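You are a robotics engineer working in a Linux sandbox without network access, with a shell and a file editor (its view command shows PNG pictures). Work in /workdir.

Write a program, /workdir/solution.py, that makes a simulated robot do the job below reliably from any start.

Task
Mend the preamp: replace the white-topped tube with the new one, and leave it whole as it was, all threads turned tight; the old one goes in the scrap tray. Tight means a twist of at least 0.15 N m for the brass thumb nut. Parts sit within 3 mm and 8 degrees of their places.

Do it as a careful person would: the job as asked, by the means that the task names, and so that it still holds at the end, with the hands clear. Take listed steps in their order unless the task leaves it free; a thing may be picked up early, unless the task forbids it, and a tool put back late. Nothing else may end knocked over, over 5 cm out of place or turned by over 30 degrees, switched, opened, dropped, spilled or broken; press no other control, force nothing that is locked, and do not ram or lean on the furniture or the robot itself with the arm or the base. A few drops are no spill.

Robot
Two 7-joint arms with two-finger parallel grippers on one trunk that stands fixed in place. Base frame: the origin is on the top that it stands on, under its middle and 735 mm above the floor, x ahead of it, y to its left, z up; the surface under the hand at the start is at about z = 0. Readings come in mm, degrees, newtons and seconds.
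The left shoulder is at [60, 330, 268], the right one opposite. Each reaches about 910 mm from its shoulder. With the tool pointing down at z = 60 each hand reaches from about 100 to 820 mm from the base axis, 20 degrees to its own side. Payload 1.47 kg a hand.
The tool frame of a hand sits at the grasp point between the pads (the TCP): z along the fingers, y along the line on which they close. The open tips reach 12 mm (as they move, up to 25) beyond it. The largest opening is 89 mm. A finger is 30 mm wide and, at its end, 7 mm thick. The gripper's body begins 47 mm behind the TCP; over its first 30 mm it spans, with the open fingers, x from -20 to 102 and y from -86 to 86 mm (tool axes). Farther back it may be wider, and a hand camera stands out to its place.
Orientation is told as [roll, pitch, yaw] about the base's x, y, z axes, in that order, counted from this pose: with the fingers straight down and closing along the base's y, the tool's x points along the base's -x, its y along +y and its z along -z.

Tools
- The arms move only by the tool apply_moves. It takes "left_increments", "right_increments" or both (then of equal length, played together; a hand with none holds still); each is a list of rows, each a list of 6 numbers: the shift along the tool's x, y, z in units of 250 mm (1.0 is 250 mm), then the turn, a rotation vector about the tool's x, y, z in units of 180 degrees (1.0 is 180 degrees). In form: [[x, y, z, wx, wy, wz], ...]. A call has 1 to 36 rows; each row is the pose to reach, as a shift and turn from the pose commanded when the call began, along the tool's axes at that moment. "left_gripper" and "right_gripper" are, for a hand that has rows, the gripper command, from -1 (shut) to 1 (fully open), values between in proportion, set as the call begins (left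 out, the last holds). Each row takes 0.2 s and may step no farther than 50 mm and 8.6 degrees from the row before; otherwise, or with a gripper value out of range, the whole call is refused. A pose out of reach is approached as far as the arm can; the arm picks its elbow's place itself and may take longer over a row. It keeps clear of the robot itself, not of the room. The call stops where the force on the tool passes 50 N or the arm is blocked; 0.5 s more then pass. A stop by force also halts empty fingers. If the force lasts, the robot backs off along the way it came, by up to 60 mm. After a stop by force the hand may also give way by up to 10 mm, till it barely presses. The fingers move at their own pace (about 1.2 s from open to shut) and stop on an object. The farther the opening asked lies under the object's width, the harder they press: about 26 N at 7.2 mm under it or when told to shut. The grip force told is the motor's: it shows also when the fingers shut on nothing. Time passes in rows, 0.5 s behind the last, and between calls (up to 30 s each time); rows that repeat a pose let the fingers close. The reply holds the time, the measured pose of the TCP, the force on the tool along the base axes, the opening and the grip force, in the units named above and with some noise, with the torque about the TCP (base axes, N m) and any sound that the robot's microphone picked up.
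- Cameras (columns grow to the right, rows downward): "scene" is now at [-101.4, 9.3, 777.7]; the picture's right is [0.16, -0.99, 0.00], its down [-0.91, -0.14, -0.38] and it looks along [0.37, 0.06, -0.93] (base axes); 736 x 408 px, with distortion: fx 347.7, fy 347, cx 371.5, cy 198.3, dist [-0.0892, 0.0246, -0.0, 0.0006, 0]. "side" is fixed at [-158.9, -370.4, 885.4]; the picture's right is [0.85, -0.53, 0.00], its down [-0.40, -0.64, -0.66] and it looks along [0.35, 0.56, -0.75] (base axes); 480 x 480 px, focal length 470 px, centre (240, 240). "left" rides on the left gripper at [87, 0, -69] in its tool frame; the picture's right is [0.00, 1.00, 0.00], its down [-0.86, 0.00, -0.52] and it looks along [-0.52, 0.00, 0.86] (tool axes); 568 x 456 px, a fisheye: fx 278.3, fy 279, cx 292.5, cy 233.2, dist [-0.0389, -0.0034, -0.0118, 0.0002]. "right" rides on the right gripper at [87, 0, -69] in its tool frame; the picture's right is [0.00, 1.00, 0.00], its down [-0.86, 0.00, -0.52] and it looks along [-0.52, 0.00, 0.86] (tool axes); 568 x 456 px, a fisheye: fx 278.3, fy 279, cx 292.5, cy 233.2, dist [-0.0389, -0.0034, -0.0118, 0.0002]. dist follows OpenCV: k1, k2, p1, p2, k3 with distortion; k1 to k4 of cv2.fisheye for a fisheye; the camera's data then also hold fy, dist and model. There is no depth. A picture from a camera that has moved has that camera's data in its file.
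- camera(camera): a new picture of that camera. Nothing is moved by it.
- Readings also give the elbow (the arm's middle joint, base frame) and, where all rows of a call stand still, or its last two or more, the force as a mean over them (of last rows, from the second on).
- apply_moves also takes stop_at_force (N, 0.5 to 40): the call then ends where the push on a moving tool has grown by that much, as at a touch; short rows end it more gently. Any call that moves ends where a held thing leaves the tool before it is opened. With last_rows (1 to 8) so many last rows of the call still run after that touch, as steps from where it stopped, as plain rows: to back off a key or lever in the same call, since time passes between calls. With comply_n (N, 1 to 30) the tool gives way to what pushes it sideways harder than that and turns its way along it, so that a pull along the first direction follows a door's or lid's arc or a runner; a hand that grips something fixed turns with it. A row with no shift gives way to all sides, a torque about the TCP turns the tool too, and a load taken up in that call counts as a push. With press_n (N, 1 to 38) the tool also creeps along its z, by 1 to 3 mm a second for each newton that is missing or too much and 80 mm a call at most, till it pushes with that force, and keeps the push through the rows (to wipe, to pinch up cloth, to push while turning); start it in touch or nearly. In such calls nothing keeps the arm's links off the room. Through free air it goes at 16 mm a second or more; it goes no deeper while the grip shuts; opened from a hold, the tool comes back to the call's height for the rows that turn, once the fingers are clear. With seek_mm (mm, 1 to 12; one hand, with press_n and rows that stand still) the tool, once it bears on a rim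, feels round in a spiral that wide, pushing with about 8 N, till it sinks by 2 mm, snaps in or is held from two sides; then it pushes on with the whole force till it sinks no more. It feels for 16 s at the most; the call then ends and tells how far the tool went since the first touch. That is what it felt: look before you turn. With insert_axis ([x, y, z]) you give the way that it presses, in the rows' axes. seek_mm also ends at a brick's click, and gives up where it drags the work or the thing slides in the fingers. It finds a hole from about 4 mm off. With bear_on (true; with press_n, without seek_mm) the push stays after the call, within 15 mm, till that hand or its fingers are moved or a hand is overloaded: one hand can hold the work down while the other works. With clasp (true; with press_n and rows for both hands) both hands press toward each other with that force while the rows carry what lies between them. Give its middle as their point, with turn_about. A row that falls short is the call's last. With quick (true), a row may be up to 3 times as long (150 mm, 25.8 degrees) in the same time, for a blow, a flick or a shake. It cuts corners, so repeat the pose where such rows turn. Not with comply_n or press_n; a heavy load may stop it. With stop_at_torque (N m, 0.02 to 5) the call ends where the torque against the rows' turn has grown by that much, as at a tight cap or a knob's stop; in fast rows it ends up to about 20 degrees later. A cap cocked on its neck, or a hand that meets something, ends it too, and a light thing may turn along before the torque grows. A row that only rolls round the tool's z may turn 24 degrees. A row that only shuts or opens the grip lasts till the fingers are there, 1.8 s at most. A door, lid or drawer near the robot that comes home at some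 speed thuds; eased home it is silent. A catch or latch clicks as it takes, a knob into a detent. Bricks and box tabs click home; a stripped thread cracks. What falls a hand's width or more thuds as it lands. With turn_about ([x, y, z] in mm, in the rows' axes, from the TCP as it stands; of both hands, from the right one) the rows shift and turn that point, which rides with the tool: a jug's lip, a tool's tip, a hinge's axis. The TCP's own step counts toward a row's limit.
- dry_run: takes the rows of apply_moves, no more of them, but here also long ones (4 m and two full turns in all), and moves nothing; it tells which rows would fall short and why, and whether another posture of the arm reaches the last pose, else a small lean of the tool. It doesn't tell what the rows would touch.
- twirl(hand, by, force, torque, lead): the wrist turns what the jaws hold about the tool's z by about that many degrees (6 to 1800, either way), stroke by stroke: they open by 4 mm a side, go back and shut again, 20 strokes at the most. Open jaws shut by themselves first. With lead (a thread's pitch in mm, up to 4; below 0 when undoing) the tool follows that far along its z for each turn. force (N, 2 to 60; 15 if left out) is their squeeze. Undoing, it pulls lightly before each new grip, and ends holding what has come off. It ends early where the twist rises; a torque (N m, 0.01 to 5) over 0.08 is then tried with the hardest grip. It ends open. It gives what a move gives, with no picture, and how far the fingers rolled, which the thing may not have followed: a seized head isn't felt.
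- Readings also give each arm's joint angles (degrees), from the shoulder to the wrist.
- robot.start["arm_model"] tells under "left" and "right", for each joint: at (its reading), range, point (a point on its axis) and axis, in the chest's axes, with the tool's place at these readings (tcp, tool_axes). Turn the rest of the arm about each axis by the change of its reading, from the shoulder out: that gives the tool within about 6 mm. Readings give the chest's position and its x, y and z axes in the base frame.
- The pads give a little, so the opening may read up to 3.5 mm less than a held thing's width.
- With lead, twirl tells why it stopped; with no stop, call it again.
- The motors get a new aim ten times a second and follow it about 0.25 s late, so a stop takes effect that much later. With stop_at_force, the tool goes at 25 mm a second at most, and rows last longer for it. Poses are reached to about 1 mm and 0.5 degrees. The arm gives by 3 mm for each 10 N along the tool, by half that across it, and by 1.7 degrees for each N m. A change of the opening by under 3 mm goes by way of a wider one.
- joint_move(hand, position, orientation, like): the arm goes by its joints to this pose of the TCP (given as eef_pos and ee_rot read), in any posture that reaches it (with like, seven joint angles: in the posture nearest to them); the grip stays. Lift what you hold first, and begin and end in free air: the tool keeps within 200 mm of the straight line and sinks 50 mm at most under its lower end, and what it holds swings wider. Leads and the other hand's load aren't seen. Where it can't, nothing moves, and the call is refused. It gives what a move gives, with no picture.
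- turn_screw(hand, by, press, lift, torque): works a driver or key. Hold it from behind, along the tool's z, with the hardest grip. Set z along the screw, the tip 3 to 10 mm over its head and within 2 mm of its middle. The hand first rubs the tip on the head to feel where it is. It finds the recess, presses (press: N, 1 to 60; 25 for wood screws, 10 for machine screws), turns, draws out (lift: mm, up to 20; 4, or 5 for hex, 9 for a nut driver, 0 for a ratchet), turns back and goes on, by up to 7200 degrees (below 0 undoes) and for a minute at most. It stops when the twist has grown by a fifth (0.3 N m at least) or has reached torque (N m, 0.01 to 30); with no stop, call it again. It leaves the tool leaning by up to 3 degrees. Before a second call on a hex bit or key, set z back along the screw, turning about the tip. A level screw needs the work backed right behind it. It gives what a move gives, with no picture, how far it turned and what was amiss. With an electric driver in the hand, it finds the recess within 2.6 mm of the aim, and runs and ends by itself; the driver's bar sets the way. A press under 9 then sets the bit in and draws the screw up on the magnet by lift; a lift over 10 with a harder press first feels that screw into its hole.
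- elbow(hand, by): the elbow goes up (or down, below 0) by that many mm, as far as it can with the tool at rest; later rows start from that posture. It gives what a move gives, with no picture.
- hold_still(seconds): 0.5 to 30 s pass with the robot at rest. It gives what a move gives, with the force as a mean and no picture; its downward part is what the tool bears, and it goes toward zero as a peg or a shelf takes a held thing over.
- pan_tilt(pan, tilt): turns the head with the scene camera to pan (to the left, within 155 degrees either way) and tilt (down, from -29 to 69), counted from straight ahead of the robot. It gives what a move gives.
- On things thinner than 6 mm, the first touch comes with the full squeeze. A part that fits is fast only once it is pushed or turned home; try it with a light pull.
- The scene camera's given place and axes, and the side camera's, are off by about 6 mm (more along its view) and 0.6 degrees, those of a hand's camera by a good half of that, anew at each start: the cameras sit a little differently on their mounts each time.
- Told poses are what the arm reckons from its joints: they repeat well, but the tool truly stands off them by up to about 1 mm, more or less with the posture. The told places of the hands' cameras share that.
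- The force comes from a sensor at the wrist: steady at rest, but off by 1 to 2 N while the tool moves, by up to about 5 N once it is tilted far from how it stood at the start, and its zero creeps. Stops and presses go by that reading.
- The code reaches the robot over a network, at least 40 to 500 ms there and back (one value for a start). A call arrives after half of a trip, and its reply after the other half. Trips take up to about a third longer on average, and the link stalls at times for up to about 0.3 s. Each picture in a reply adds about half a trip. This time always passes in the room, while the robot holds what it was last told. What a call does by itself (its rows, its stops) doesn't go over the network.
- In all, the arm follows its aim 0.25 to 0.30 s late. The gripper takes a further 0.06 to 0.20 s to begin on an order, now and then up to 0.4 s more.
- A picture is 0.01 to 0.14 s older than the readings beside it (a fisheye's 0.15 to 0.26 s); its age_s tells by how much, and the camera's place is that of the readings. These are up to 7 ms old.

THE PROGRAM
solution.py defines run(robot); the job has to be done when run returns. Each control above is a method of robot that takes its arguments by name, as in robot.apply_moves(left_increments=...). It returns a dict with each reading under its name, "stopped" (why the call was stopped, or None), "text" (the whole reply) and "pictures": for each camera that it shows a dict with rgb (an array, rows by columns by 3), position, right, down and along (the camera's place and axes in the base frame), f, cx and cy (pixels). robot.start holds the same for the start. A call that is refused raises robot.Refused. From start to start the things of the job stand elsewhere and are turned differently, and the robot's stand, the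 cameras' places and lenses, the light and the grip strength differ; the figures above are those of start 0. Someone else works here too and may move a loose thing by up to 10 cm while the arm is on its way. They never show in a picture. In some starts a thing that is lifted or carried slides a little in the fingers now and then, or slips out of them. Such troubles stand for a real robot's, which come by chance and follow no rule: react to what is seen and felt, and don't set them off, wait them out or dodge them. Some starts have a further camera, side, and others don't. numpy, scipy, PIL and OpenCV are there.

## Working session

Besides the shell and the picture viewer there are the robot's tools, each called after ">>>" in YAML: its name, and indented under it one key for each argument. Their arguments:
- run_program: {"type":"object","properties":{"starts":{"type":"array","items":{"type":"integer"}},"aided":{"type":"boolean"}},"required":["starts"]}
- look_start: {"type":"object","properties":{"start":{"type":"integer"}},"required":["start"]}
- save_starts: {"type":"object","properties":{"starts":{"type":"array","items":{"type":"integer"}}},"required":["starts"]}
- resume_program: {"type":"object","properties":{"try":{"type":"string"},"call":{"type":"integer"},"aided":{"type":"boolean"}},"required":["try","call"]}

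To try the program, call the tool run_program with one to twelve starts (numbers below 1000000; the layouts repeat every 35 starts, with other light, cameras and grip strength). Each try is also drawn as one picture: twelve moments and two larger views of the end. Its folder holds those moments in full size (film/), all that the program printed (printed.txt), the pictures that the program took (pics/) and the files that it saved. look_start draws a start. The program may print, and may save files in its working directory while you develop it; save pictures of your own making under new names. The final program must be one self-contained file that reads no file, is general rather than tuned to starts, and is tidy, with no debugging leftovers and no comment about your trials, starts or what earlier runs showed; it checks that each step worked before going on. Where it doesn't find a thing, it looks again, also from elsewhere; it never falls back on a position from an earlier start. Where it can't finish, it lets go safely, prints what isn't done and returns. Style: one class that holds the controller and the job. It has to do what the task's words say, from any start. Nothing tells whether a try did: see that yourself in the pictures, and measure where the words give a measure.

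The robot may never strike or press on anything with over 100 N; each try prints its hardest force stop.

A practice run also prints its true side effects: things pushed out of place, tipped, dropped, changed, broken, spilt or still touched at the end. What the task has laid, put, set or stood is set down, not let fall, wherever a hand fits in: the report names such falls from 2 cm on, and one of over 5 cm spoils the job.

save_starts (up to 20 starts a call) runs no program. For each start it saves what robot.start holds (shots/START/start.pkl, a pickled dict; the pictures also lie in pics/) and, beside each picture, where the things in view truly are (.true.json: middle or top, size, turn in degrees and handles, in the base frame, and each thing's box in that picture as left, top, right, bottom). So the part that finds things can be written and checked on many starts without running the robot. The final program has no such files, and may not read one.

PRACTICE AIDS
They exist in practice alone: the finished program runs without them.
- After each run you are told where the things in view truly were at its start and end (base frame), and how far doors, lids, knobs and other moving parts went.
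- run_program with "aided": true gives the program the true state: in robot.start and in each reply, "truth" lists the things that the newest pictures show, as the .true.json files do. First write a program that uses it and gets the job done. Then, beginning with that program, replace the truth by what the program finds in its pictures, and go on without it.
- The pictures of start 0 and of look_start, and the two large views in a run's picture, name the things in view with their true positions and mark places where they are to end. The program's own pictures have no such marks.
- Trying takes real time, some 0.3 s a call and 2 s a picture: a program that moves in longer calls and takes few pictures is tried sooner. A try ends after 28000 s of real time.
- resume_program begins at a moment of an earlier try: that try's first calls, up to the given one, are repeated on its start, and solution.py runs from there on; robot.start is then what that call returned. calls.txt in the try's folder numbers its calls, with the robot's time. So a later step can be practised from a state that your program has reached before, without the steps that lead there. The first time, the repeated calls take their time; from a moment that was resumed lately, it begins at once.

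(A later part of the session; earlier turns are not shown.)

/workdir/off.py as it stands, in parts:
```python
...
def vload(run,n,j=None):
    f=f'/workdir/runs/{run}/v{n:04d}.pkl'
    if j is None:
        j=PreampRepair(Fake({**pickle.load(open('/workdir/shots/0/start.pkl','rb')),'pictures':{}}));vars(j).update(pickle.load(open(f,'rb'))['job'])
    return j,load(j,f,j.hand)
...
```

```bash
cd /workdir && sed -n 421,830p src/c_job.py
```

```text
        for _ in range(4):
            point = self.last_seen.get(name)
            if point is not None:
                self.use(self.hand_for(name, point))
                views = [] if name == "cage" else self.inspect(point, apart, without=[name])
                if len(views) < 2:
                    views += self.inspect(np.r_[point[:2], CAGE_TOP - 10 if name == "cage" else STUD_TOP],
                                          apart, FROM_ABOVE)
                found = self.spot(name, views, point, 25)
                if not found or found.score < 0.3:
                    found = self.spot(name, views, point, 140)
                if found and np.linalg.norm((found.centre - point)[:2]) < 35:
                    found.views = views
                    return found
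                if found:
                    continue
            for hand in HANDS:
                self.use(hand)
                if self.spot(name, self.overview(), self.board, 520):
                    break
            else:
                break
        raise RuntimeError(f"the {name} isn't to be seen")

    def hand_for(self, name, point):
        far = np.linalg.norm((point - self.models["right"].point[0])[:2]) > 620
        return "left" if far and "tube" in name else "right"

    # ------------------------------------------------------------------------------ carrying

    def spots_for(self, name, lying=False):
        """Points where a thing may be put down, each with its cost."""
        if name == "old tube" and "tray" in self.loose:
            tray = self.loose["tray"]
            return [(tray.middle + tray.axes @ (u, 0, TRAY_FLOOR - tray.middle[2]), abs(u) / 2)
                    for u in (0, -15, 15, -30, 30)]
        own, rate = (LYING_SPOT, 0.1) if lying else (WAITING[name], 1)
        others = (grid(np.arange(-20, 81, 20), [-215, -198]) if name == "cage" else
                  grid(np.arange(-10, 71, 20), [-200, -170, -300]) if lying else
                  grid(np.arange(40, 101, 15), np.arange(-220, -129, 15)))
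        spots = np.vstack([own, others.reshape(-1, 2)])
        points = placed(self.board, np.c_[spots, MAT * (spots[:, 1] > BOARD[1][0])])
        return sorted(zip(points, rate * np.linalg.norm(spots - own, axis=1)), key=lambda spot: spot[1])

    def drops(self, load, hand=None, choice=None):
        """Workable poses that put a load down the way up that it is to rest."""
        cage, scrap = load.name == "cage", load.name == "old tube"
        opening = 75 if cage else 42
        points, fingers = load.points @ load.resting.T, np.vstack(hand_shape(opening)[0]) @ load.resting.T
        foot = np.r_[(points.min(0) + points.max(0))[:2] / 2, min(points[:, 2].min(), fingers[:, 2].min() - 2.5)]
        turns = [0] if cage else np.arange(-180, 180, 15)
        rate = 0.25 if load.lying and not scrap else 0.01
        goals = [pose(spot - turned(UP, turn) @ foot, turned(UP, turn) @ load.resting, opening,
                      cost + rate * abs(turn))
                 for spot, cost in self.spots_for(load.name, load.lying)[:choice] for turn in turns]
        return self.workable(goals, [load.name, "tray" * scrap], load=load.points, hand=hand)

    def set_aside(self):
        """Puts what the hand holds where it is to wait."""
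        self.put(self.approach(self.drops(self.held)))

    def put(self, goal):
        name = self.held.name
        if not -11 < self.touch_down(goal) < 14:
            raise RuntimeError(f"the {name} didn't meet the ground where it should")
        points = self.aim.position + self.held.points @ self.aim.tool.T
        self.last_seen[name] = (points.min(0) + points.max(0)) / 2
        self.loose[name] = block((0, 0, 0), *np.c_[points.min(0), points.max(0)], 12 * (name != "cage"))
        self.release()

    def take_tube(self, tube, grasp, load):
        """Sees that a tube is still under the hand, and lifts it."""
        _, score = fit_tube([self.look()], tube, (2, 2, 0), self.solids(load.name, "tray", back=190))
        if score < 0.12:
            raise RuntimeError(f"the {load.name} isn't where it was")
        self.sink_to(grasp)
        self.shut_on(load.name)
        self.lift(load)

    def carrying_plans(self, name, tube, hand):
        """Ways for a hand to move a tube, as (cost, grasp, load), the best first.

        A tube stands on its thin spigot, so it is stood up only if its lean is known exactly.
        """
        plans, kinds = [], defaultdict(list)
        for grasp in tube_grasps(tube):
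            kinds[tuple(np.round(tube.axis @ grasp.tool, 1)[::2])].append(grasp)
        for lying in {0: [False], FLAT_TILT: [False, True]}.get(tube.tilt, [True]):
            for grasps in kinds.values():
                if tube_load(name, tube, grasps[0], lying).resting[2, 2] > -0.45:
                    continue
                for grasp in islice(self.workable(grasps, [name], hand=hand), 2):
                    load = tube_load(name, tube, grasp, lying)
                    if drop := next(self.drops(load, hand, 4), None):
                        plans.append((grasp.cost + drop.cost + 40 * (lying and name == "new tube"), grasp, load))
        return sorted(plans, key=lambda plan: plan[0])

    def fetch_tube(self, name, tube):
        """Lifts a tube in a grasp with which it can be put where it is to go."""
        plans = {hand: self.carrying_plans(name, tube, hand) for hand in HANDS}
        for hand in sorted(filter(plans.get, HANDS), key=lambda hand: plans[hand][0][0] - 10 * (hand == self.hand)):
            self.use(hand)
            for _, grasp, load in plans[hand][:30]:
                if self.go_over([grasp]):
                    return self.take_tube(tube, grasp, load)
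        raise RuntimeError(f"the fingers found no room round the {name}")

    # ------------------------------------------------------------------------------ the steps

    def survey(self):
        self.preamp, score = caged_preamp(self.first_looks)
        self.board = self.preamp
        if score < 0.4:
            for hand in HANDS:
                self.use(hand)
                self.first_looks += [self.look(), self.look("scene")]
            raise RuntimeError("the preamp doesn't show")
        views = []
        for hand in ("left", "right"):
            self.use(hand)
            overview = self.overview()
            self.calibrate(overview)
            views += overview
        solids = self.solids()
        self.board, _ = fit_place(lambda places, gap: outline_score(
            views, places, BOARD, MAT, greyness, gap, solids), self.preamp, (8, 8, 2))
        self.spot("tray", views, self.board, 700)
        self.spot("new tube", views, self.board, 520)
        if "tray" not in self.loose:
            self.find("tray")

    def ready_tube(self):
        """Gets the new tube to stand on the free end of the mat, and returns it."""
        name = "new tube"
        for _ in range(6):
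            tube = self.find(name, 90)
            gaps = [np.linalg.norm((spot - tube.centre)[:2]) for spot, _ in self.spots_for(name)]
            if tube.tilt == 0 and (gaps[0] < 25 if "cage" in self.fitted else min(gaps) < 15):
                return tube
            self.fetch_tube(name, tube)
            self.set_aside()
        raise RuntimeError("the new tube won't stay standing")

    def sight_nut_on_stud(self, name, turn):
        """A nut's top as seen from both ends of a stroke, and the yaw at which the stroke begins.

        A stroke is half a turn, on the side that keeps the hand's camera off the left arm.
        """
        self.use("right")
        guess = self.on_preamp(NUTS[name], CAGE_TOP + NUT_HEIGHT + 3)
        middle = bearing(guess - self.models["right"].point[0]) - 230
        views = []
        for yaw in (middle - turn / 2, middle + turn / 2):
            self.approach([pose(guess + UP * 55, downward(yaw), 45)], 0)
            views.append(self.look())
        top, score = fit_nut(views, guess, (12, 12, 6))
        if score < 0.35:
            self.check_preamp(self.overview())
            raise RuntimeError(f"the {name} isn't on its stud")
        return top, middle + turn / 2

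    def grip_nut_on_stud(self, name, turn):
        """Shuts the hand on a nut for a stroke, and tells the height of the nut's top."""
        top, yaw = self.sight_nut_on_stud(name, turn)
        grasp = pose(top + UP * (NUT_HOLD - NUT_HEIGHT + 0.5), downward(yaw))
        self.move(raised(grasp, 30))
        self.sink_to(grasp)
        self.shut_on(name)
        return top[2]

    def regrip(self, name, angle):
        self.grip(34)
        self.twist(angle)
        self.shut_on(name)

    def remove_nut(self, name):
        if name not in self.fitted:  # One that has fallen off the cage is fetched once that is gone.
            if (nut := self.find(name, 90)).centre[2] > CAGE_TOP:
                self.fetch_nut(name, nut)
                self.set_aside()
            return
        top = self.grip_nut_on_stud(name, -180)
        for stroke in range(4 * THREAD_TURNS):
            self.twist(-180, PITCH)
            if (stroke + 1) / 2 * PITCH + top - CAGE_TOP - NUT_HEIGHT > THREAD_TURNS * PITCH:
                if self.comes_loose(5):
                    grasp = self.measured()
                    centre = grasp.position - UP * (NUT_HOLD - NUT_HEIGHT / 2)
                    self.lift(carried(name, nut_shape(centre, UP), grasp))
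                    return self.set_aside()
            self.regrip(name, 180)
        raise RuntimeError(f"the {name} doesn't come off")

    def gather_nuts(self):
        for name in NUTS:
            if min(np.linalg.norm((spot - self.last_seen[name])[:2]) for spot, _ in self.spots_for(name)) > 12:
                self.fetch_nut(name, self.find(name, 90))
                self.set_aside()

    def take_nut(self, name):
        """Lifts a loose nut upright and by its middle, moving it as often as that takes."""
        for _ in range(6):
            nut = self.find(name, 90)
            self.fetch_nut(name, nut)
            if nut.tilt == 0 and np.linalg.norm(self.held.points.mean(0)[:2]) < 3:
                return
            self.set_aside()
        raise RuntimeError(f"the {name} won't lie the right way up")

    def fetch_nut(self, name, nut):
        """Lifts a nut; in a tight spot the fingers go down beside it and slide in as far as they can."""
        choices = ([(lean, roll, 0) for lean, roll in NUT_ROLLS[int((nut.tilt + 35) // 90)]]
                   + [(0, 0, aside) for aside in (0, 6, -6, 11, -11, 14, -14, 17, -17)])
        for lean, roll, aside in choices:
            for grasp in islice(self.workable(nut_grasps(nut, lean, roll, aside), [name]), 6):
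                if any(self.drops(nut_load(name, nut, grasp, roll))) and self.go_over([grasp]):
                    views = [self.look()]
                    centre, score = climb(lambda centres: nut_score(
                        views, centres, np.tile(nut.axis, (len(centres), 1)), 1.5), nut.centre, (2, 2, 0))
                    if score < 0.2:
                        raise RuntimeError(f"the {name} isn't where it was")
                    self.sink_to(shifted(grasp, (centre - nut.centre) / 2))
                    if aside:
                        self.follow(shifted(self.aim, -aside * grasp.tool[:, 0]), pace=1, stop_at_force=3)
                    self.shut_on(name)
                    return self.lift(nut_load(name, nut, self.aim, roll))
        raise RuntimeError(f"the fingers found no room round the {name}")

    def take_cage(self, place, top):
        grasp = self.approach([pose((*place[:2], top - CAGE_HEIGHT + CAGE_HOLD), downward(place[2] - 90), 78)])
        if top < CAGE_TOP and cage_score([self.look()], [place], 2, top)[0] < 0.2:
            raise RuntimeError("the cage isn't where it was")
        self.sink_to(grasp)
        self.shut_on("cage")
        self.lift(carried("cage", placed(place, shell(*CAGE, (top - CAGE_HEIGHT, top), spacing=14)), grasp))
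        self.move(raised(grasp, CAGE_HEIGHT + 35), pace=20)

    def take_loose_cage(self):
        cage = self.find("cage")
        self.take_cage(cage.place, cage.centre[2])

    def remove_cage(self):
        if "cage" in self.fitted:
            self.check_preamp(self.overview(120))
            self.take_cage(self.preamp, CAGE_TOP)
        elif "cage" not in self.loose:
            self.take_loose_cage()
        if self.held:
            self.set_aside()

    def fitted_tube(self, v):
        return Record(centre=self.on_preamp(v, CHASSIS + 1 + TUBE_LENGTH / 2), axis=UP, tilt=0)

    def inspect_open_preamp(self):
        views = self.overview()
        self.check_preamp(views)
        return views

    def scrap_tube(self):
        name = "old tube"
        if name in self.fitted:
            views = self.inspect_open_preamp()
            white = {v: whiteness(views, self.fitted_tube(v)) for v in (-SOCKET_V, SOCKET_V)}
            if not np.ptp(list(white.values())) > 0.15:
                raise RuntimeError("neither tube's top is plainly white")
            self.socket = max(white, key=white.get)
            self.fitted.update({name: self.socket, "other tube": -self.socket})
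            tube = self.fitted_tube(self.socket)
        else:
            tube = self.find(name, 90)
            if beside(self.find("tray").solid, tube.centre) < -5:
                return
        self.fetch_tube(name, tube)
        for _ in range(3):
            expected = self.last_seen["tray"]
            goal = self.approach(self.drops(self.held))
            tray = self.spot("tray", [self.look()], expected, 160)
            if tray is None:
                self.set_aside()
                raise RuntimeError("the tray isn't where it was")
            if np.linalg.norm(tray.centre - expected) < 8:
                break
        self.put(goal)
        tube = self.spot(name, self.inspect(self.last_seen[name], 120, without=[name, "tray"]),
                         self.last_seen[name], 110)
        if tube and beside(self.loose["tray"], tube.centre) > -5:
            raise RuntimeError("the old tube is beside the tray")

    def fit_tube(self):
        if "new tube" not in self.fitted:
            self.insert_tube()
        for _ in range(4):
            views, tube = self.inspect_open_preamp(), self.fitted_tube(self.socket)
            solids = self.solids("new tube")
            tube.centre, score = fit_tube(views, tube, (2, 2, 0), solids)
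            mark = mark_bearing(views, tube, solids)
            if score < 0.1 or mark is None:
                raise RuntimeError("the new tube doesn't show in its socket")
            askew = wrapped(mark - self.preamp[2] - 180)
            if abs(askew) < 4:
                return
            self.sink_to(self.approach(
                [pose(self.on_preamp(self.socket, CHASSIS + 1 + TUBE_HOLD), downward(self.preamp[2] + askew - 90), 42)]))
            self.shut_on("new tube")
            self.twist(askew, pace=3, stop_at_torque=0.15)
            self.release()
        raise RuntimeError("the new tube sits askew")

    def insert_tube(self):
        name = "new tube"
        tube = self.ready_tube()
        solids = self.solids(name)
        mark = mark_bearing(tube.views, tube, solids)
        if mark is None:
            mark = mark_bearing(self.inspect(tube.centre, 45, without=[name]), tube, solids)
        if mark is None:
            raise RuntimeError("the new tube's red mark doesn't show")
        hold = tube.centre + UP * (TUBE_HOLD - TUBE_LENGTH / 2)
        grasp = self.approach(self.workable(
            [pose(hold, downward(mark - 180 + turn), 45, cost) for turn, cost in FITTING_TURNS], [name]))
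        self.take_tube(tube, grasp, tube_load(name, tube, grasp))
        seat = self.on_preamp(self.socket, CHASSIS + 1 + TUBE_HOLD)
        goal = pose(seat, turned(UP, self.preamp[2] + 180 - mark) @ grasp.tool, 27)
        self.approach([goal], 100)
        self.sounds.clear()
        for rim_height in (8, 2):
            if "snap" not in self.sounds:
                self.feel_into(goal, 22, rim_height)
        if self.measured().position[2] > seat[2] + (8 if "snap" in self.sounds else 2) or self.comes_loose(3):
            raise RuntimeError("the new tube's pins don't go in")
        self.fitted[name] = self.socket
        self.release()

    def fit_cage(self):
        if "cage" not in self.fitted:
            self.take_loose_cage()
            goal = pose(self.on_preamp(0, CHASSIS + CAGE_HOLD), downward(self.preamp[2] - 90))
            self.approach([goal], CAGE_HEIGHT + 35)
            hand, view = self.measured(), self.look()
            top = hand.position[2] - CAGE_HOLD + CAGE_HEIGHT
            place, score = climb(lambda places: hole_score([view], places, top),
                                 (*hand.position[:2], self.preamp[2]), (2, 10, 0), 3, 10)
            if score > 0.2:
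                goal = shifted(goal, np.r_[hand.position[:2] - place[:2], 0])
                self.move(raised(goal, CAGE_HEIGHT + 35))
            if self.feel_into(goal, 8, 9) < 9:  # Lifted a little, it hangs square again.
                goal = pose(np.r_[self.aim.position[:2], goal.position[2]], goal.tool)
                self.follow(raised(goal, 6), pace=2)
            if self.feel_into(goal, 8, 30) > 5:
                self.move(raised(goal, CAGE_HEIGHT + 35), pace=10)
                raise RuntimeError("the cage doesn't go over the tubes and its studs")
            self.fitted["cage"] = 0
            self.release()
        self.check_preamp(self.overview(120))

    def set_nut_on_stud(self, name):
        shut_in = name in self.loose and self.floor(self.last_seen[name]) == CHASSIS
        if shut_in or "cage" not in self.fitted:  # The cage has to come off for a nut that fell beside it.
            for other in NUTS.keys() & self.fitted.keys():
                self.remove_nut(other)
            self.remove_cage()
            self.gather_nuts()
            self.fit_cage()
        self.take_nut(name)
        seat = self.on_preamp(NUTS[name], CAGE_TOP + THREAD_TURNS * PITCH + NUT_HOLD)
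        goal = self.approach([pose(seat, downward(self.preamp[2] - 180))], 40)
        if self.feel_into(goal, 5, 3) > 3:
            raise RuntimeError(f"the {name} doesn't go over its stud")
        self.fitted[name] = NUTS[name]
        self.release()

    def fit_nut(self, name):
        if name not in self.fitted:
            self.set_nut_on_stud(name)
        self.grip_nut_on_stud(name, 180)
        start, snug = self.aim, False
        for _ in range(5 * THREAD_TURNS):
            if snug and self.turn_tight():
                break
            snug = not snug and self.twist(180, PITCH, 15, stop_at_torque=0.12)
            self.regrip(name, 45 - (turn_between(start.tool, self.aim.tool)[2] + 45) % 360)
        else:
            raise RuntimeError(f"the {name} doesn't get tight")
        self.release()
        top, _ = self.sight_nut_on_stud(name, -180)
        if top[2] > CAGE_TOP + NUT_HEIGHT + 2.5:
            self.remove_nut(name)
            raise RuntimeError(f"the {name} got tight before it was down")

    def turn_tight(self):
        """Turns a snug nut on with the hardest grip, and tells whether it held against the twist."""
        reply = self.call("twirl", hand=self.hand, by=90, torque=TIGHT, lead=PITCH)
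        self.aim = self.measured()
        return "torque asked for" in (reply["stopped"] or "")

    def try_nuts(self):
        """Sees to it that each nut is still tight once the other one has drawn the cage down."""
        for name in NUTS:
            if name in self.fitted:
                self.grip_nut_on_stud(name, 180)
                tight = self.turn_tight()
                self.release()
                if tight:
                    continue
            self.fit_nut(name)


def run(robot):
    PreampRepair(robot).run()
```

```bash
cd /workdir && cat src/debug.py off.py lg.sh lq.sh build.py exp2.py; grep '^##\|^!!' runs/036_start0/log.txt
```

```text
import pickle,time,os
np.set_printoptions(precision=1,suppress=True,linewidth=220)
LOG=open('log.txt','w',buffering=1)
def log(*a): print(*a,file=LOG)
class Spy:
    def __init__(s,r): s.r=r;s.start=r.start;s.Refused=r.Refused;s.n=0;s.job=None;s.truth=None
    def __getattr__(s,name):
        def f(**kw):
            s.n+=1
            if s.n>1300: raise SystemExit('dev guard: calls')
            try: rep=getattr(s.r,name)(**kw)
            except s.Refused as e: log(s.n,name,'REFUSED',e);raise
            h=kw.get('hand') or s.job.hand
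            if rep.get('truth'): s.truth=rep['truth']
            if name=='dry_run':
                if 'fall short' in rep['text']: log(s.n,'dry',rep['text'][:230])
            elif name=='camera':
                j=s.job;p=dict(rep['pictures'][kw['camera']]);p['state']={k:v for k,v in j.readings.items() if k not in('pictures','text','arm_model','truth')};p['truth']=rep.get('truth');p['job']=state(j)
                pickle.dump(p,open(f'v{s.n:04d}.pkl','wb'));log(s.n,'PIC',kw['camera'])
            else:
                o={k.split('_',1)[-1] if 'gripper' in k else k:(round(v,2) if np.isscalar(v) and not isinstance(v,str) else len(v)) for k,v in kw.items() if k not in('position','orientation','hand','like')}
                n=o.pop(h+'_increments','J');snd=[l for l in rep['text'].split('\n') if 'heard' in l]
                if name=='twirl': log('   twirl:',[l for l in rep['text'].split('\n') if 'rolled' in l or 'stopped' in l])
                log(s.n,f"t{rep['time']:.0f}",h[0],n,o or '',np.array(rep[h+'_eef_pos']),np.array(rep[h+'_ee_rot']).round(),'F',np.array(rep[h+'_force']),'Mz',rep[h+'_moment'][2],'w',rep[h+'_grip_width'],'q',np.round(rep[h+'_joint angles']).astype(int),('STOP '+rep['stopped'][:110]) if rep['stopped'] else '',*snd)
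                if rep.get('truth') and 140<rep[h+'_eef_pos'][2]<160 and 20<rep[h+'_grip_width']<37: log('      nuts',[(int(t['centre'][1]),int(t['yaw'])) for t in rep['truth'] if 'nut' in t['name'] and t['centre'][2]>120])
                if rep[h+'_elbow'][2]<330: log('      LOW elbow',rep[h+'_elbow'])
            return rep
        return f
KEYS=('mounts','hand','aim','held','preamp','board','socket','fitted','loose','last_seen')
def state(j): return {k:getattr(j,k) for k in KEYS}
def brief(x):
    if isinstance(x,Record): return '{'+' '.join(f'{k}={np.round(v,2).tolist()}' for k,v in vars(x).items() if k in('centre','axis','score','place','tilt'))+'}'
    if isinstance(x,tuple): return ' '.join(map(brief,x))
    return str(x if x is None else np.round(x,2).tolist())
def traced(name):
    f=globals()[name]
    def g(*a,**k):
        traced.depth+=1
        try: r=f(*a,**k)
        finally: traced.depth-=1
        if traced.depth==0: log('   =',name,brief(r))
        return r
    globals()[name]=g
traced.depth=0
for _n in('climb','fit_nut','fit_tube','fit_place','spot_tube','spot_nut','spot_cage','spot_tray','whiteness','mark_bearing','caged_preamp'): traced(_n)
def run(robot):
    spy=Spy(robot);skip=[]
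    if RESUME:
        saved=pickle.load(open(RESUME,'rb'));spy.start={**saved['start'],**robot.start,'pictures':{}};spy.n=saved['n'];skip=saved['done']
    job=spy.job=PreampRepair(spy)
    if RESUME: vars(job).update(saved['job'])
    done=list(skip);fails=[];attempt=job.attempt
    def logged(words,step):
        if words in skip: return True
        log('##',words,'after call',spy.n,time.strftime('%H:%M:%S'),'preamp',job.preamp)
        pickle.dump(dict(job=state(job),n=spy.n,done=done,start={k:v for k,v in spy.start.items() if k!='pictures'}),open(f's{spy.n:04d}.pkl','wb'))
        def told():
            try: step()
            except RuntimeError as e:
                log('!!',e);fails.append(words)
                if len(fails)>6 or fails.count(words)>3: raise SystemExit('dev guard')
                raise
        ok=attempt(words,told)
        if ok and words not in('draw back','let go') and not words.endswith(' down'): done.append(words)
        if spy.truth: log('   truth',[(t['name'][:9],*t.get('centre',t.get('top')),t.get('yaw'),t.get('tilt')) for t in spy.truth if 'shirt' not in t['name'] and 'leaf' not in t['name']].__repr__().replace('.0','').replace("'",''))
        return ok
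    job.attempt=logged
    job.run()
"offline helpers on top of job.py"
import pickle,glob,json,time,numpy as np,cv2
from job import *
np.set_printoptions(precision=2,suppress=True,linewidth=200)
class Fake:
    class Refused(Exception): pass
    def __init__(s,start): s.start=start
def fresh(s): return PreampRepair(Fake(pickle.load(open(f'/workdir/shots/{s%35}/start.pkl','rb'))))
def load(j,f,hand='right'):
    p=pickle.load(open(f,'rb'));j.readings.update(p['state']);v=j.view(hand,p);v.rgb=p['rgb'];v.truth=p.get('truth');v.hand=j.measured(hand) if hand in HANDS else None;return v
def truth(s):
    T={}
    for f in glob.glob(f'/workdir/shots/{s%35}/pics/*.true.json'):
        for t in json.load(open(f))['things']: T[(t['name'],str(t.get('centre',t.get('top'))))]=t
    return list(T.values())
def get(T,name): return [t for t in T if t['name']==name]
S12=[0,1,2,6,10,11,13,18,19,22,24,34]
def surveyed(s):
    j=fresh(s);j.preamp,_=caged_preamp(j.first_looks);j.hand='right'
    V=[load(j,f'/workdir/runs/014_start{s}/R{k}.pkl') for k in range(5)];j.board=j.preamp;j.calibrate(V);j.board=j.preamp
    return j,V
def crop(v,P,lines=(),size=60,k=4,gain=1):
    u,w=project(v,np.array(P,float));M=np.array([[k,0,size*k/2-k*u],[0,k,size*k/2-k*w]],float)
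    im=cv2.warpAffine(np.clip(v.rgb[:,:,::-1]*float(gain),0,255).astype(np.uint8),M,(int(size*k),int(size*k)),flags=cv2.INTER_CUBIC)
    for L in lines:
        for q in project(v,np.array(L,float).reshape(-1,3))@M[:,:2].T+M[:,2]:
            if np.isfinite(q).all() and abs(q).max()<1e4: cv2.circle(im,(int(round(q[0])),int(round(q[1]))),1,(0,255,0),-1)
    return im
def sheet(ims,cols,f='/workdir/v/m.png'):
    ims=list(ims)+[ims[0]*0]*(-len(ims)%cols)
    cv2.imwrite(f,np.vstack([np.hstack(ims[i:i+cols]) for i in range(0,len(ims),cols)]))

def vload(run,n,j=None):
    f=f'/workdir/runs/{run}/v{n:04d}.pkl'
    if j is None:
        j=PreampRepair(Fake({**pickle.load(open('/workdir/shots/0/start.pkl','rb')),'pictures':{}}));vars(j).update(pickle.load(open(f,'rb'))['job'])
    return j,load(j,f,j.hand)
def vlist(run,a,b): return [n for n in sorted(int(f[-8:-4]) for f in glob.glob(f'/workdir/runs/{run}/v*.pkl')) if a<=n<=b]
#!/bin/bash
# lg.sh RUN FROM TO : compact log lines between call numbers
awk -v a=$2 -v b=$3 '{if($1~/^[0-9]+$/)n=$1} n>=a&&n<=b' runs/$1/log.txt | grep -v ' PIC \|   truth' | sed 's/\[ */[/g; s/  */ /g; s/\. / /g; s/\.\]/]/g' | sed 's/ q \[.*\] \(STOP\|heard\|$\)/ \1/' | cut -c1-${4:-170}
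#!/bin/bash
# lq.sh RUN FROM TO : pose and joints only
awk -v a=$2 -v b=$3 '{if($1~/^[0-9]+$/)n=$1} n>=a&&n<=b' runs/$1/log.txt | grep -v ' PIC \|   truth' | grep -v '^[0-9]* t[0-9]* [rl] 1 ' | sed 's/\[ */[/g; s/  */ /g; s/\. / /g; s/\.\]/]/g; s/ F \[.*\] Mz.* q / q/; s/ t[0-9]* / /; s/\.[0-9]//g' | cut -c1-${4:-120}
import sys
parts=[open(f'/workdir/src/{n}.py').read().rstrip('\n')+'\n' for n in('a_head','a_robot','b_see','c_job')]
code='\n\n'.join(parts)
open('/workdir/job.py','w').write(code)
if len(sys.argv)>1 and sys.argv[1]=='clean': open('/workdir/solution.py','w').write(code)
elif len(sys.argv)>1: open('/workdir/solution.py','w').write(code+'\n\nRESUME=%r\n'%(sys.argv[2] if len(sys.argv)>2 else None)+open('/workdir/src/debug.py').read())
import sys
code=open('/workdir/job.py').read()+'\nRESUME=None\n'+open('/workdir/src/debug.py').read()+'''
def resumed(robot,f):
    spy=Spy(robot);saved=pickle.load(open(f,'rb'));spy.start={**saved['start'],**robot.start,'pictures':{}};spy.n=saved['n']
    j=spy.job=PreampRepair(spy);vars(j).update(saved['job']);j.aim=j.measured();return j
def true(j,name='nut'): return [(t['centre'],t.get('yaw'),t.get('tilt')) for t in j.robot.truth if name in t['name']]
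'''+sys.stdin.read()
open('/workdir/solution.py','w').write(code)
## find the preamp and the tray after call 0 01:06:10 preamp None
## stand the new tube ready after call 41 01:08:45 preamp [194.7 148.8  -0. ]
## take off the left nut after call 90 01:11:32 preamp [194.7 148.8  -0. ]
!! the left nut slipped out
## let go after call 159 01:15:19 preamp [194.7 148.8  -0. ]
## draw back after call 160 01:15:20 preamp [194.7 148.8  -0. ]
## take off the left nut after call 164 01:15:27 preamp [194.7 148.8  -0. ]
## take off the right nut after call 179 01:16:04 preamp [194.7 148.8  -0. ]
## take off the cage after call 255 01:20:02 preamp [194.7 148.8  -0. ]
## lay the nuts ready after call 283 01:21:07 preamp [194.7 148.    0.4]
## put the old tube in the tray after call 283 01:21:07 preamp [194.7 148.    0.4]
## fit the new tube after call 332 01:23:03 preamp [194.5 147.9   0.3]
## put the cage back after call 384 01:25:16 preamp [194.5 148.    0.3]
## tighten the right nut after call 433 01:27:30 preamp [194.3 147.8   0.4]
!! the right nut slipped out
## let go after call 455 01:28:22 preamp [194.3 147.8   0.4]
## draw back after call 456 01:28:24 preamp [194.3 147.8   0.4]
## tighten the right nut after call 461 01:28:34 preamp [194.3 147.8   0.4]
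## tighten the left nut after call 570 01:33:07 preamp [194.3 147.8   0.4]
!! the fingers found no room round the left nut
## let go after call 585 01:33:33 preamp [194.3 147.8   0.4]
## draw back after call 586 01:33:36 preamp [194.3 147.8   0.4]
## tighten the left nut after call 590 01:33:45 preamp [194.3 147.8   0.4]
!! the fingers found no room round the left nut
## let go after call 607 01:34:15 preamp [194.3 147.8   0.4]
## draw back after call 608 01:34:18 preamp [194.3 147.8   0.4]
## tighten the left nut after call 611 01:34:22 preamp [194.3 147.8   0.4]
!! the fingers found no room round the left nut
## let go after call 624 01:34:40 preamp [194.3 147.8   0.4]
## draw back after call 625 01:34:42 preamp [194.3 147.8   0.4]
## tighten the left nut after call 629 01:34:48 preamp [194.3 147.8   0.4]
!! the fingers found no room round the left nut
```

```bash
cd /workdir && ./lg.sh 036_start0 150 180; grep -A0 'truth' runs/036_start0/log.txt | sed -n '4,5p;$p' | cut -c1-700; ./lg.sh 036_start0 440 590 | grep -v '^ nuts' | head -70
```

```text
150 t360 r 8 [195.1 217.3 156.8] [0 0 116] F [-0.4 0.2 0.4] Mz 0.01 w 34.4 
 nuts [(218, -87), (82, -90)]
151 t361 r 1 {'gripper': -1.0} [195.1 217.1 156.8] [-0 0 116] F [-0.6 0.1 0 ] Mz 0.02 w 23.3 
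 nuts [(218, -87), (82, -90)]
152 t364 r 8 [194.7 217.3 156.9] [0 0 -64] F [-0.7 0.5 0 ] Mz 0.0 w 23.3 
 nuts [(217, 93), (82, -90)]
153 t367 r 7 {'stop_at_force': 5} [195.3 216.9 162.7] [0 0 -64] F [-0.4 0.5 -0.5] Mz 0.02 w 23.3 
154 t369 r 6 [195.4 216.9 179.2] [0 0 -64] F [-0.5 0.1 -0.5] Mz 0.02 w 23.3 
155 t371 r 4 [194 217.6 233.3] [0 -0 -64] F [-0.6 0.4 -0.3] Mz 0.01 w 23.3 
157 t377 r 22 [232.1 105.3 192.5] [0 0 -142] F [-0.5 0.7 0.1] Mz 0.03 w 23.3 
158 t381 r 21 [237.5 35.4 162 ] [0 0 174] F [-0.3 -0.1 0.2] Mz 0.02 w 0.0 STOP stopped in row 14 (right hand): the held thing left the tool; the commanded pose is now the
159 t383 r 1 {'gripper': -0.66} [237.6 35.6 162.1] [0 0 174] F [-0.3 0 0.3] Mz 0.01 w 14.8 
!! the left nut slipped out
## let go after call 159 01:15:19 preamp [194.7 148.8 -0 ]
160 t385 r 5 [237.9 35.3 231.8] [0 0 174] F [-0.2 0.3 0.1] Mz 0.02 w 14.8 
## draw back after call 160 01:15:20 preamp [194.7 148.8 -0 ]
162 t388 r 1 {'gripper': 1.0} [237.9 35.4 232.2] [0 0 174] F [-0.3 0.4 0.2] Mz 0.02 w 88.8 
163 t391 r 12 [360 -29.8 366.4] [-0 0 -135] F [0 0.2 0.1] Mz 0.01 w 88.8 
164 t393 r J [359.8 -29.5 366.2] [-0 -0 -135] F [-0.2 0.4 -0.3] Mz 0.02 w 88.8 
## take off the left nut after call 164 01:15:27 preamp [194.7 148.8 -0 ]
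166 t399 r 22 [242.8 20.4 256.2] [-0 -0 -48] F [0 0.4 0 ] Mz 0.02 w 88.8 
167 t404 r 18 [151.8 11.5 123.2] [-0 -0 15] F [0.1 -0.1 0 ] Mz 0.02 w 88.8 
168 t405 r 1 [151.8 11.5 123.4] [-0 -0 15] F [-0.1 -0.2 -0.1] Mz 0.03 w 88.8 
171 t412 r 22 [219.8 51 186.1] [0 -0 -60] F [-0.4 0.4 0 ] Mz 0.02 w 88.8 
172 t417 r 22 [307.8 78.3 180.7] [0 -0 -143] F [-0.3 0.3 0 ] Mz 0.02 w 88.8 
173 t420 r 5 [316.5 79.4 123.4] [-0 0 -150] F [-0.2 0.2 -0.2] Mz 0.01 w 88.8 
174 t421 r 1 [316.4 79.4 123.6] [-0 0 -150] F [-0.4 0.1 0 ] Mz 0.01 w 88.8 
177 t426 r 16 [261.1 -51.2 123.8] [0 -0 105] F [-0.2 0.3 -0.2] Mz 0.03 w 88.8 
178 t428 r 1 [261.1 -51 123.9] [0 -0 105] F [-0.2 0.3 0 ] Mz 0.02 w 88.8 
 = spot_nut {centre=[240.0, 26.15, 21.49] axis=[-0.33, -0.94, -0.12] tilt=96.88 score=0.62}
## take off the right nut after call 179 01:16:04 preamp [194.7 148.8 -0 ]
--
   truth [(tube cage, 195, 150, 81, -90, 0), (tube, 195, 176, 77, -90, 0), (tube, 288, -68, 46, 160, 0), (brass thu, 241, 26, 21, -21, 90), (brass thu, 195, 82, 129, -90, 0), (white-top, 195, 124, 77, -90, 0), (scrap tra, 229, -220, 4, -89, None), (tube prea, 219, 150, 72, -90, 0), (preamp bo, 225, 150, 12, -90, 0), (scrap tra, 229, -220, 14, -89, 0)]
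   truth [(tube cage, 195, 149, 81, -90, 0), (tube, 196, 175, 77, -90, 0), (tube, 196, 123, 77, -92, 0), (brass thu, 241, 26, 21, -21, 90), (brass thu, 196, 81, 129, 54, 0), (white-top, 230, -217, 41, -90, 0), (scrap tra, 229, -220, 4, -89, None), (tube prea, 220, 149, 72, -90, 0), (scrap tra, 229, -220, 14, -89, 0), (preamp bo, 225, 150, 12, -90, 0)]
440 t980 r 1 [323.9 11 136.1] [0 -0 -150] F [-0.4 0 -0.4] Mz 0.02 w 88.4 
443 t987 r 22 [237.5 2.3 182.5] [0 0 -48] F [-0.5 0.1 -0.2] Mz 0.02 w 88.4 
444 t991 r 15 [199.1 -9 115.5] [0 -0 0] F [-0.3 0.3 -0.2] Mz 0.02 w 88.4 
445 t992 r 1 [199.1 -8.9 115.7] [0 -0 0] F [-0.2 0.1 -0.1] Mz 0.03 w 88.4 
 = spot_nut {centre=[288.85, -9.57, 17.09] axis=[0.0, 0.0, 1.0] tilt=0.0 score=0.92}
448 t997 r 1 {'gripper': -0.1} [199.1 -8.9 115.6] [0 -0 0] F [-0.3 0.2 0.1] Mz 0.03 w 40.0 
449 t1000 r 6 [289.5 -9.6 108.6] [0 0 -15] F [-0.5 0.3 -0.1] Mz 0.04 w 40.0 
450 t1001 r 1 [289.1 -9.7 108.5] [0 0 -15] F [-0.4 0 0.1] Mz 0.03 w 40.0 
 = climb [289.04, -9.57, 17.09] 0.74
452 t1006 r 15 {'stop_at_force': 8} [288.5 -9.4 38.1] [0 0 -15] F [-0.6 0.4 -0.3] Mz 0.03 w 40.0 
453 t1008 r 1 {'gripper': -1.0} [288.4 -9.5 38.2] [0 0 -15] F [-0.6 0.2 0.5] Mz 0.02 w 24.8 
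454 t1010 r 6 [288.9 -9.8 54.2] [0 0 -15] F [-0.3 0 -0.5] Mz 0.02 w 4.8 
455 t1011 r 1 {'gripper': -0.66} [288.9 -9.8 54 ] [0 0 -15] F [-0.1 0 -0.3] Mz 0.02 w 14.8 
!! the right nut slipped out
## let go after call 455 01:28:22 preamp [194.3 147.8 0.4]
456 t1013 r 5 [288.4 -9.4 123.6] [0 0 -15] F [-0.1 0.5 -0.1] Mz 0.02 w 14.8 
## draw back after call 456 01:28:24 preamp [194.3 147.8 0.4]
458 t1016 r 1 {'gripper': 1.0} [288.4 -9.4 123.4] [0 0 -15] F [-0.3 0.5 -0.1] Mz 0.02 w 88.8 
459 t1022 r 22 [359.7 -24.1 350.6] [0 0 -128] F [-0.7 0.6 -0.2] Mz 0.03 w 88.8 
460 t1023 r 3 [359.7 -29.7 366.2] [0 0 -135] F [-0.2 0.2 -0.1] Mz 0.01 w 88.8 
461 t1026 r J [360 -30.1 365.7] [-0 0 -135] F [-0.6 0.1 -0.2] Mz 0.03 w 88.8 
## tighten the right nut after call 461 01:28:34 preamp [194.3 147.8 0.4]
463 t1032 r 22 [266.6 -97 124.6] [0 0 75] F [-0.2 0.2 -0.4] Mz 0.02 w 88.8 
464 t1033 r 1 [266.8 -96.9 124.8] [0 0 75] F [-0.3 0.4 -0.3] Mz 0.02 w 88.8 
465 t1034 r 1 [266.8 -96.9 124.8] [0 0 75] F [-0.3 0.5 -0.4] Mz 0.02 w 88.8 
468 t1041 r 20 [324.2 10.5 144.7] [0 -0 -150] F [-0.1 0.1 0.2] Mz 0.02 w 88.8 
469 t1042 r 1 [324.1 10.3 144.7] [0 -0 -150] F [0 0.1 0.2] Mz 0.03 w 88.8 
472 t1049 r 22 [244.1 47.5 179.7] [0 0 -65] F [-0.3 0.5 -0.3] Mz 0.01 w 88.8 
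473 t1052 r 8 [225.4 53.6 124.5] [0 0 -45] F [-0.6 0.2 -0.3] Mz 0.02 w 88.8 
474 t1053 r 1 [225.1 53.5 124.2] [0 0 -45] F [-0.3 0.3 -0.6] Mz 0.01 w 88.8 
 = spot_nut {centre=[289.41, -10.25, 16.91] axis=[0.0, 0.0, 1.0] tilt=0.0 score=0.88}
477 t1058 r 1 {'gripper': -0.1} [225.1 53.5 124.2] [0 0 -45] F [-0.6 0.2 -0.5] Mz 0.02 w 40.0 
478 t1061 r 8 [289.3 -10 107.9] [0 -0 -15] F [-0.7 0.4 0 ] Mz 0.02 w 40.0 
479 t1062 r 1 [289.1 -10 107.7] [0 -0 -15] F [-0.4 0.2 -0.2] Mz 0.02 w 40.0 
 = climb [289.54, -10.13, 16.91] 0.74
481 t1066 r 14 {'stop_at_force': 8} [289.2 -10.6 37.3] [0 -0 -15] F [-0.6 0.4 0.1] Mz 0.02 w 40.0 
482 t1068 r 1 {'gripper': -1.0} [289.2 -10.6 37.6] [0 -0 -15] F [-0.5 0.2 0.1] Mz 0.01 w 24.4 
483 t1071 r 6 [289.3 -9.8 53.7] [0 -0 -15] F [-0.6 0.2 -0.8] Mz 0.02 w 24.4 
484 t1072 r 4 [290 -10.2 108 ] [0 -0 -15] F [-0.4 0.5 -0.7] Mz 0.01 w 24.4 
486 t1079 r 22 [218.9 63 182.9] [0 -0 -143] F [-0.3 0.3 -0.7] Mz 0.02 w 24.4 
487 t1082 r 8 [195 79.5 196.1] [0 -0 -180] F [-0.1 -0.1 -0.2] Mz 0.01 w 24.4 
488 t1084 r 7 {'stop_at_force': 5} [194.1 79.7 163.4] [0 0 -180] F [-0.2 0.4 0.2] Mz 0.02 w 24.4 
489 t1086 r 6 {'stop_at_force': 4} [194.4 80.9 157.7] [-0 -0 -180] F [-0.4 1 0.5] Mz 0.02 w 24.4 STOP stopped in row 6 (right hand): the force on the tool changed by as m
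490 t1089 r 10 {'press_n': 5} [194.5 80.8 157.6] [-0 0 -180] F [-1.3 1.5 3.3] Mz 0.02 w 24.4 
491 t1092 r 10 {'press_n': 1.5} [194.5 80.8 157.6] [-0 -0 -180] F [-0.8 2.8 1.9] Mz 0.03 w 24.4 
492 t1094 r 1 {'gripper': -0.18} [194.9 79.9 156.8] [-0 -0 -180] F [-0.5 0.3 -0.1] Mz 0.02 w 36.3 
493 t1096 r 5 [194.2 79.7 226 ] [-0 -0 -180] F [-0.4 0.1 0 ] Mz 0.02 w 36.3 
495 t1098 r 1 {'gripper': 0.01} [194.1 79.7 226 ] [-0 -0 -180] F [-0.6 0 -0.1] Mz 0.01 w 45.5 
496 t1102 r 11 [194.9 79.3 193 ] [0 0 112] F [-0.5 0.4 0 ] Mz 0.02 w 45.5 
497 t1103 r 1 [194.9 79.3 193.2] [-0 0 112] F [-0.5 0.2 -0.1] Mz 0.01 w 45.5 
500 t1110 r 22 [194.6 79.6 193.6] [0 -0 -96] F [-0.6 0.5 0 ] Mz 0.02 w 45.5 
501 t1112 r 5 [194.8 79.6 193.6] [-0 -0 -68] F [-0.5 0.5 -0.4] Mz 0.01 w 45.5 
502 t1113 r 1 [194.8 79.6 193.7] [-0 -0 -68] F [-0.3 0.3 -0.4] Mz 0.01 w 45.5 
 = fit_nut [195.11, 80.71, 141.41] 0.79
504 t1116 r 2 [194.6 81 186.6] [-0 -0 -68] F [-0.4 0.1 0 ] Mz 0.02 w 45.5 
505 t1118 r 7 {'stop_at_force': 8} [195.4 80.6 156.2] [-0 0 -68] F [-0.3 0.3 -0.2] Mz 0.01 w 45.5 
506 t1120 r 1 {'gripper': -1.0} [195.2 80.5 156.4] [-0 0 -68] F [-0.8 0.1 -0.1] Mz 0.0 w 24.4 
507 t1124 r 13 {'stop_at_torque': 0.12} [195.4 79.9 155.9] [-0 0 112] F [-1 -3.1 1 ] Mz 0.03 w 23.3 
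508 t1126 r 1 {'gripper': -0.24} [195.4 80.8 156 ] [-0 -0 112] F [-0.3 0.1 -0.1] Mz 0.01 w 33.7 
509 t1129 r 8 [195.3 80.7 155.8] [0 0 -68] F [-0.8 0 0.1] Mz 0.0 w 33.7 
510 t1131 r 1 {'gripper': -1.0} [195.3 80.6 155.7] [-0 0 -68] F [-0.8 -0.4 0.2] Mz 0.02 w 23.3 
511 t1134 r 13 {'stop_at_torque': 0.12} [194.9 81.5 155.1] [-0 0 112] F [-1.3 2.9 0 ] Mz 0.05 w 23.3 
512 t1136 r 1 {'gripper': -0.24} [195 80 155.2] [-0 0 112] F [-0.6 0.3 0 ] Mz 0.02 w 34.4 
513 t1138 r 8 [196 81 155.5] [0 0 -68] F [-0.6 0.3 -0.4] Mz 0.01 w 34.4 
514 t1140 r 1 {'gripper': -1.0} [195.3 80.7 155.3] [0 0 -68] F [-2.4 -0.4 0.3] Mz 0.01 w 23.3 
515 t1144 r 13 {'stop_at_torque': 0.12} [195 81 154.8] [-0 -0 112] F [-0.5 0.6 0.2] Mz 0.01 w 23.3 
516 t1146 r 1 {'gripper': -0.24} [195 81 154.8] [-0 -0 112] F [-0.3 -0.2 0.1] Mz 0.01 w 34.4 
517 t1149 r 8 [195.4 80.5 155.4] [0 0 -68] F [-0.4 0 0.1] Mz 0.02 w 34.4 
518 t1150 r 1 {'gripper': -1.0} [195.3 80.5 155.3] [0 0 -68] F [0 0.3 -0.2] Mz 0.02 w 23.3 
519 t1154 r 13 {'stop_at_torque': 0.12} [195.1 81.2 154.8] [-0 0 112] F [-1.5 2.8 0.2] Mz 0.04 w 23.3 
```

```bash
cd /workdir && python3 - <<'E'
from off import *
ims=[]
j,v=vload('036_start1',385)
print(j.last_seen, j.loose['cage'].middle, j.preamp)
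print([t for t in v.truth if 'cage' in t['name']])
cv2.imwrite('v/m.png',cv2.resize(v.rgb[:,:,::-1],None,fx=1.6,fy=1.6))
E
./lg.sh 036_start1 370 392
```

```text
{'tray': array([ 228.92, -197.7 ,   28.  ]), 'new tube': array([288.22, -65.66,  46.  ]), 'left nut': array([234.92,  -8.27,  16.7 ]), 'right nut': array([289. ,  -8.2,  16.5]), 'cage': array([174.28, -49.5 ,  93.  ]), 'old tube': array([ 230.04, -194.65,   41.  ])} [174.28 -49.5   51.  ] [195.18 150.25   0.11]
[{'name': 'tube cage', 'centre': [175.0, -49.0, 51.0], 'size': [166.0, 56.0, 84.0], 'yaw': -90.0, 'tilt': 0, 'foot_top_z': [9.0, 93.0]}]
370 t673 r 15 [194.9 129.8 223.1] [-0 -0 90] F [0.2 0.1 -0.4] Mz -0.03 w 88.7 
371 t674 r 1 [195 129.8 223.1] [-0 -0 90] F [0.2 0 -0.4] Mz -0.03 w 88.7 
 = fit_place [195.18, 150.25, 0.11] 0.73
 = fit_tube [195.05, 124.15, 77.0] 0.28
 = mark_bearing -179.76
## put the cage back after call 372 01:21:36 preamp [195.2 150.2 0.1]
374 t679 r 16 [194.7 -48.6 198.5] [0 0 -180] F [0.3 -0.1 -0.4] Mz -0.03 w 88.7 
375 t680 r 1 [194.8 -48.6 198.4] [0 -0 -180] F [0.2 -0.5 -0.7] Mz -0.03 w 88.7 
378 t685 r 18 [165.3 -31.3 198.3] [0 -0 -60] F [0.1 -0.3 -0.3] Mz -0.03 w 88.7 
379 t686 r 1 [165.2 -31.2 198.4] [0 -0 -60] F [0.1 -0.2 -0.2] Mz -0.03 w 88.7 
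 = spot_cage {centre=[174.28, -49.5, 93.0] place=[174.28, -49.5, -0.26] score=0.94}
382 t689 r 1 {'gripper': 0.75} [165.2 -31.2 198.3] [0 -0 -60] F [0 0 -0.1] Mz -0.02 w 77.9 
383 t691 r 9 [174.1 -49.7 162.6] [-0 -0 -90] F [0.2 -0.3 -0.2] Mz -0.02 w 77.9 
384 t692 r 1 [174.2 -49.9 161.7] [-0 -0 -90] F [-0.1 -0.7 0 ] Mz -0.01 w 77.9 
!! the cage isn't where it was
## let go after call 385 01:22:00 preamp [195.2 150.2 0.1]
386 t694 r 5 [174.2 -49.5 232.2] [-0 -0 -90] F [0 -0.1 -0.2] Mz -0.03 w 77.9 
## draw back after call 386 01:22:01 preamp [195.2 150.2 0.1]
388 t696 r 1 {'gripper': 1.0} [174.3 -49.6 232 ] [-0 -0 -90] F [0.1 -0.1 -0.2] Mz -0.02 w 88.7 
389 t698 r 8 [360.7 -30.6 365.7] [-0 0 -135] F [0.2 0.1 0 ] Mz -0.03 w 88.7 
390 t699 r J [360.2 -29.6 366.2] [-0 0 -135] F [0.5 0.1 0 ] Mz -0.02 w 88.7 
## put the cage back after call 390 01:22:06 preamp [195.2 150.2 0.1]
392 t702 r 11 [194.7 -50.4 197.7] [0 0 -180] F [0.5 -0.2 -0.2] Mz -0.02 w 88.7 
```

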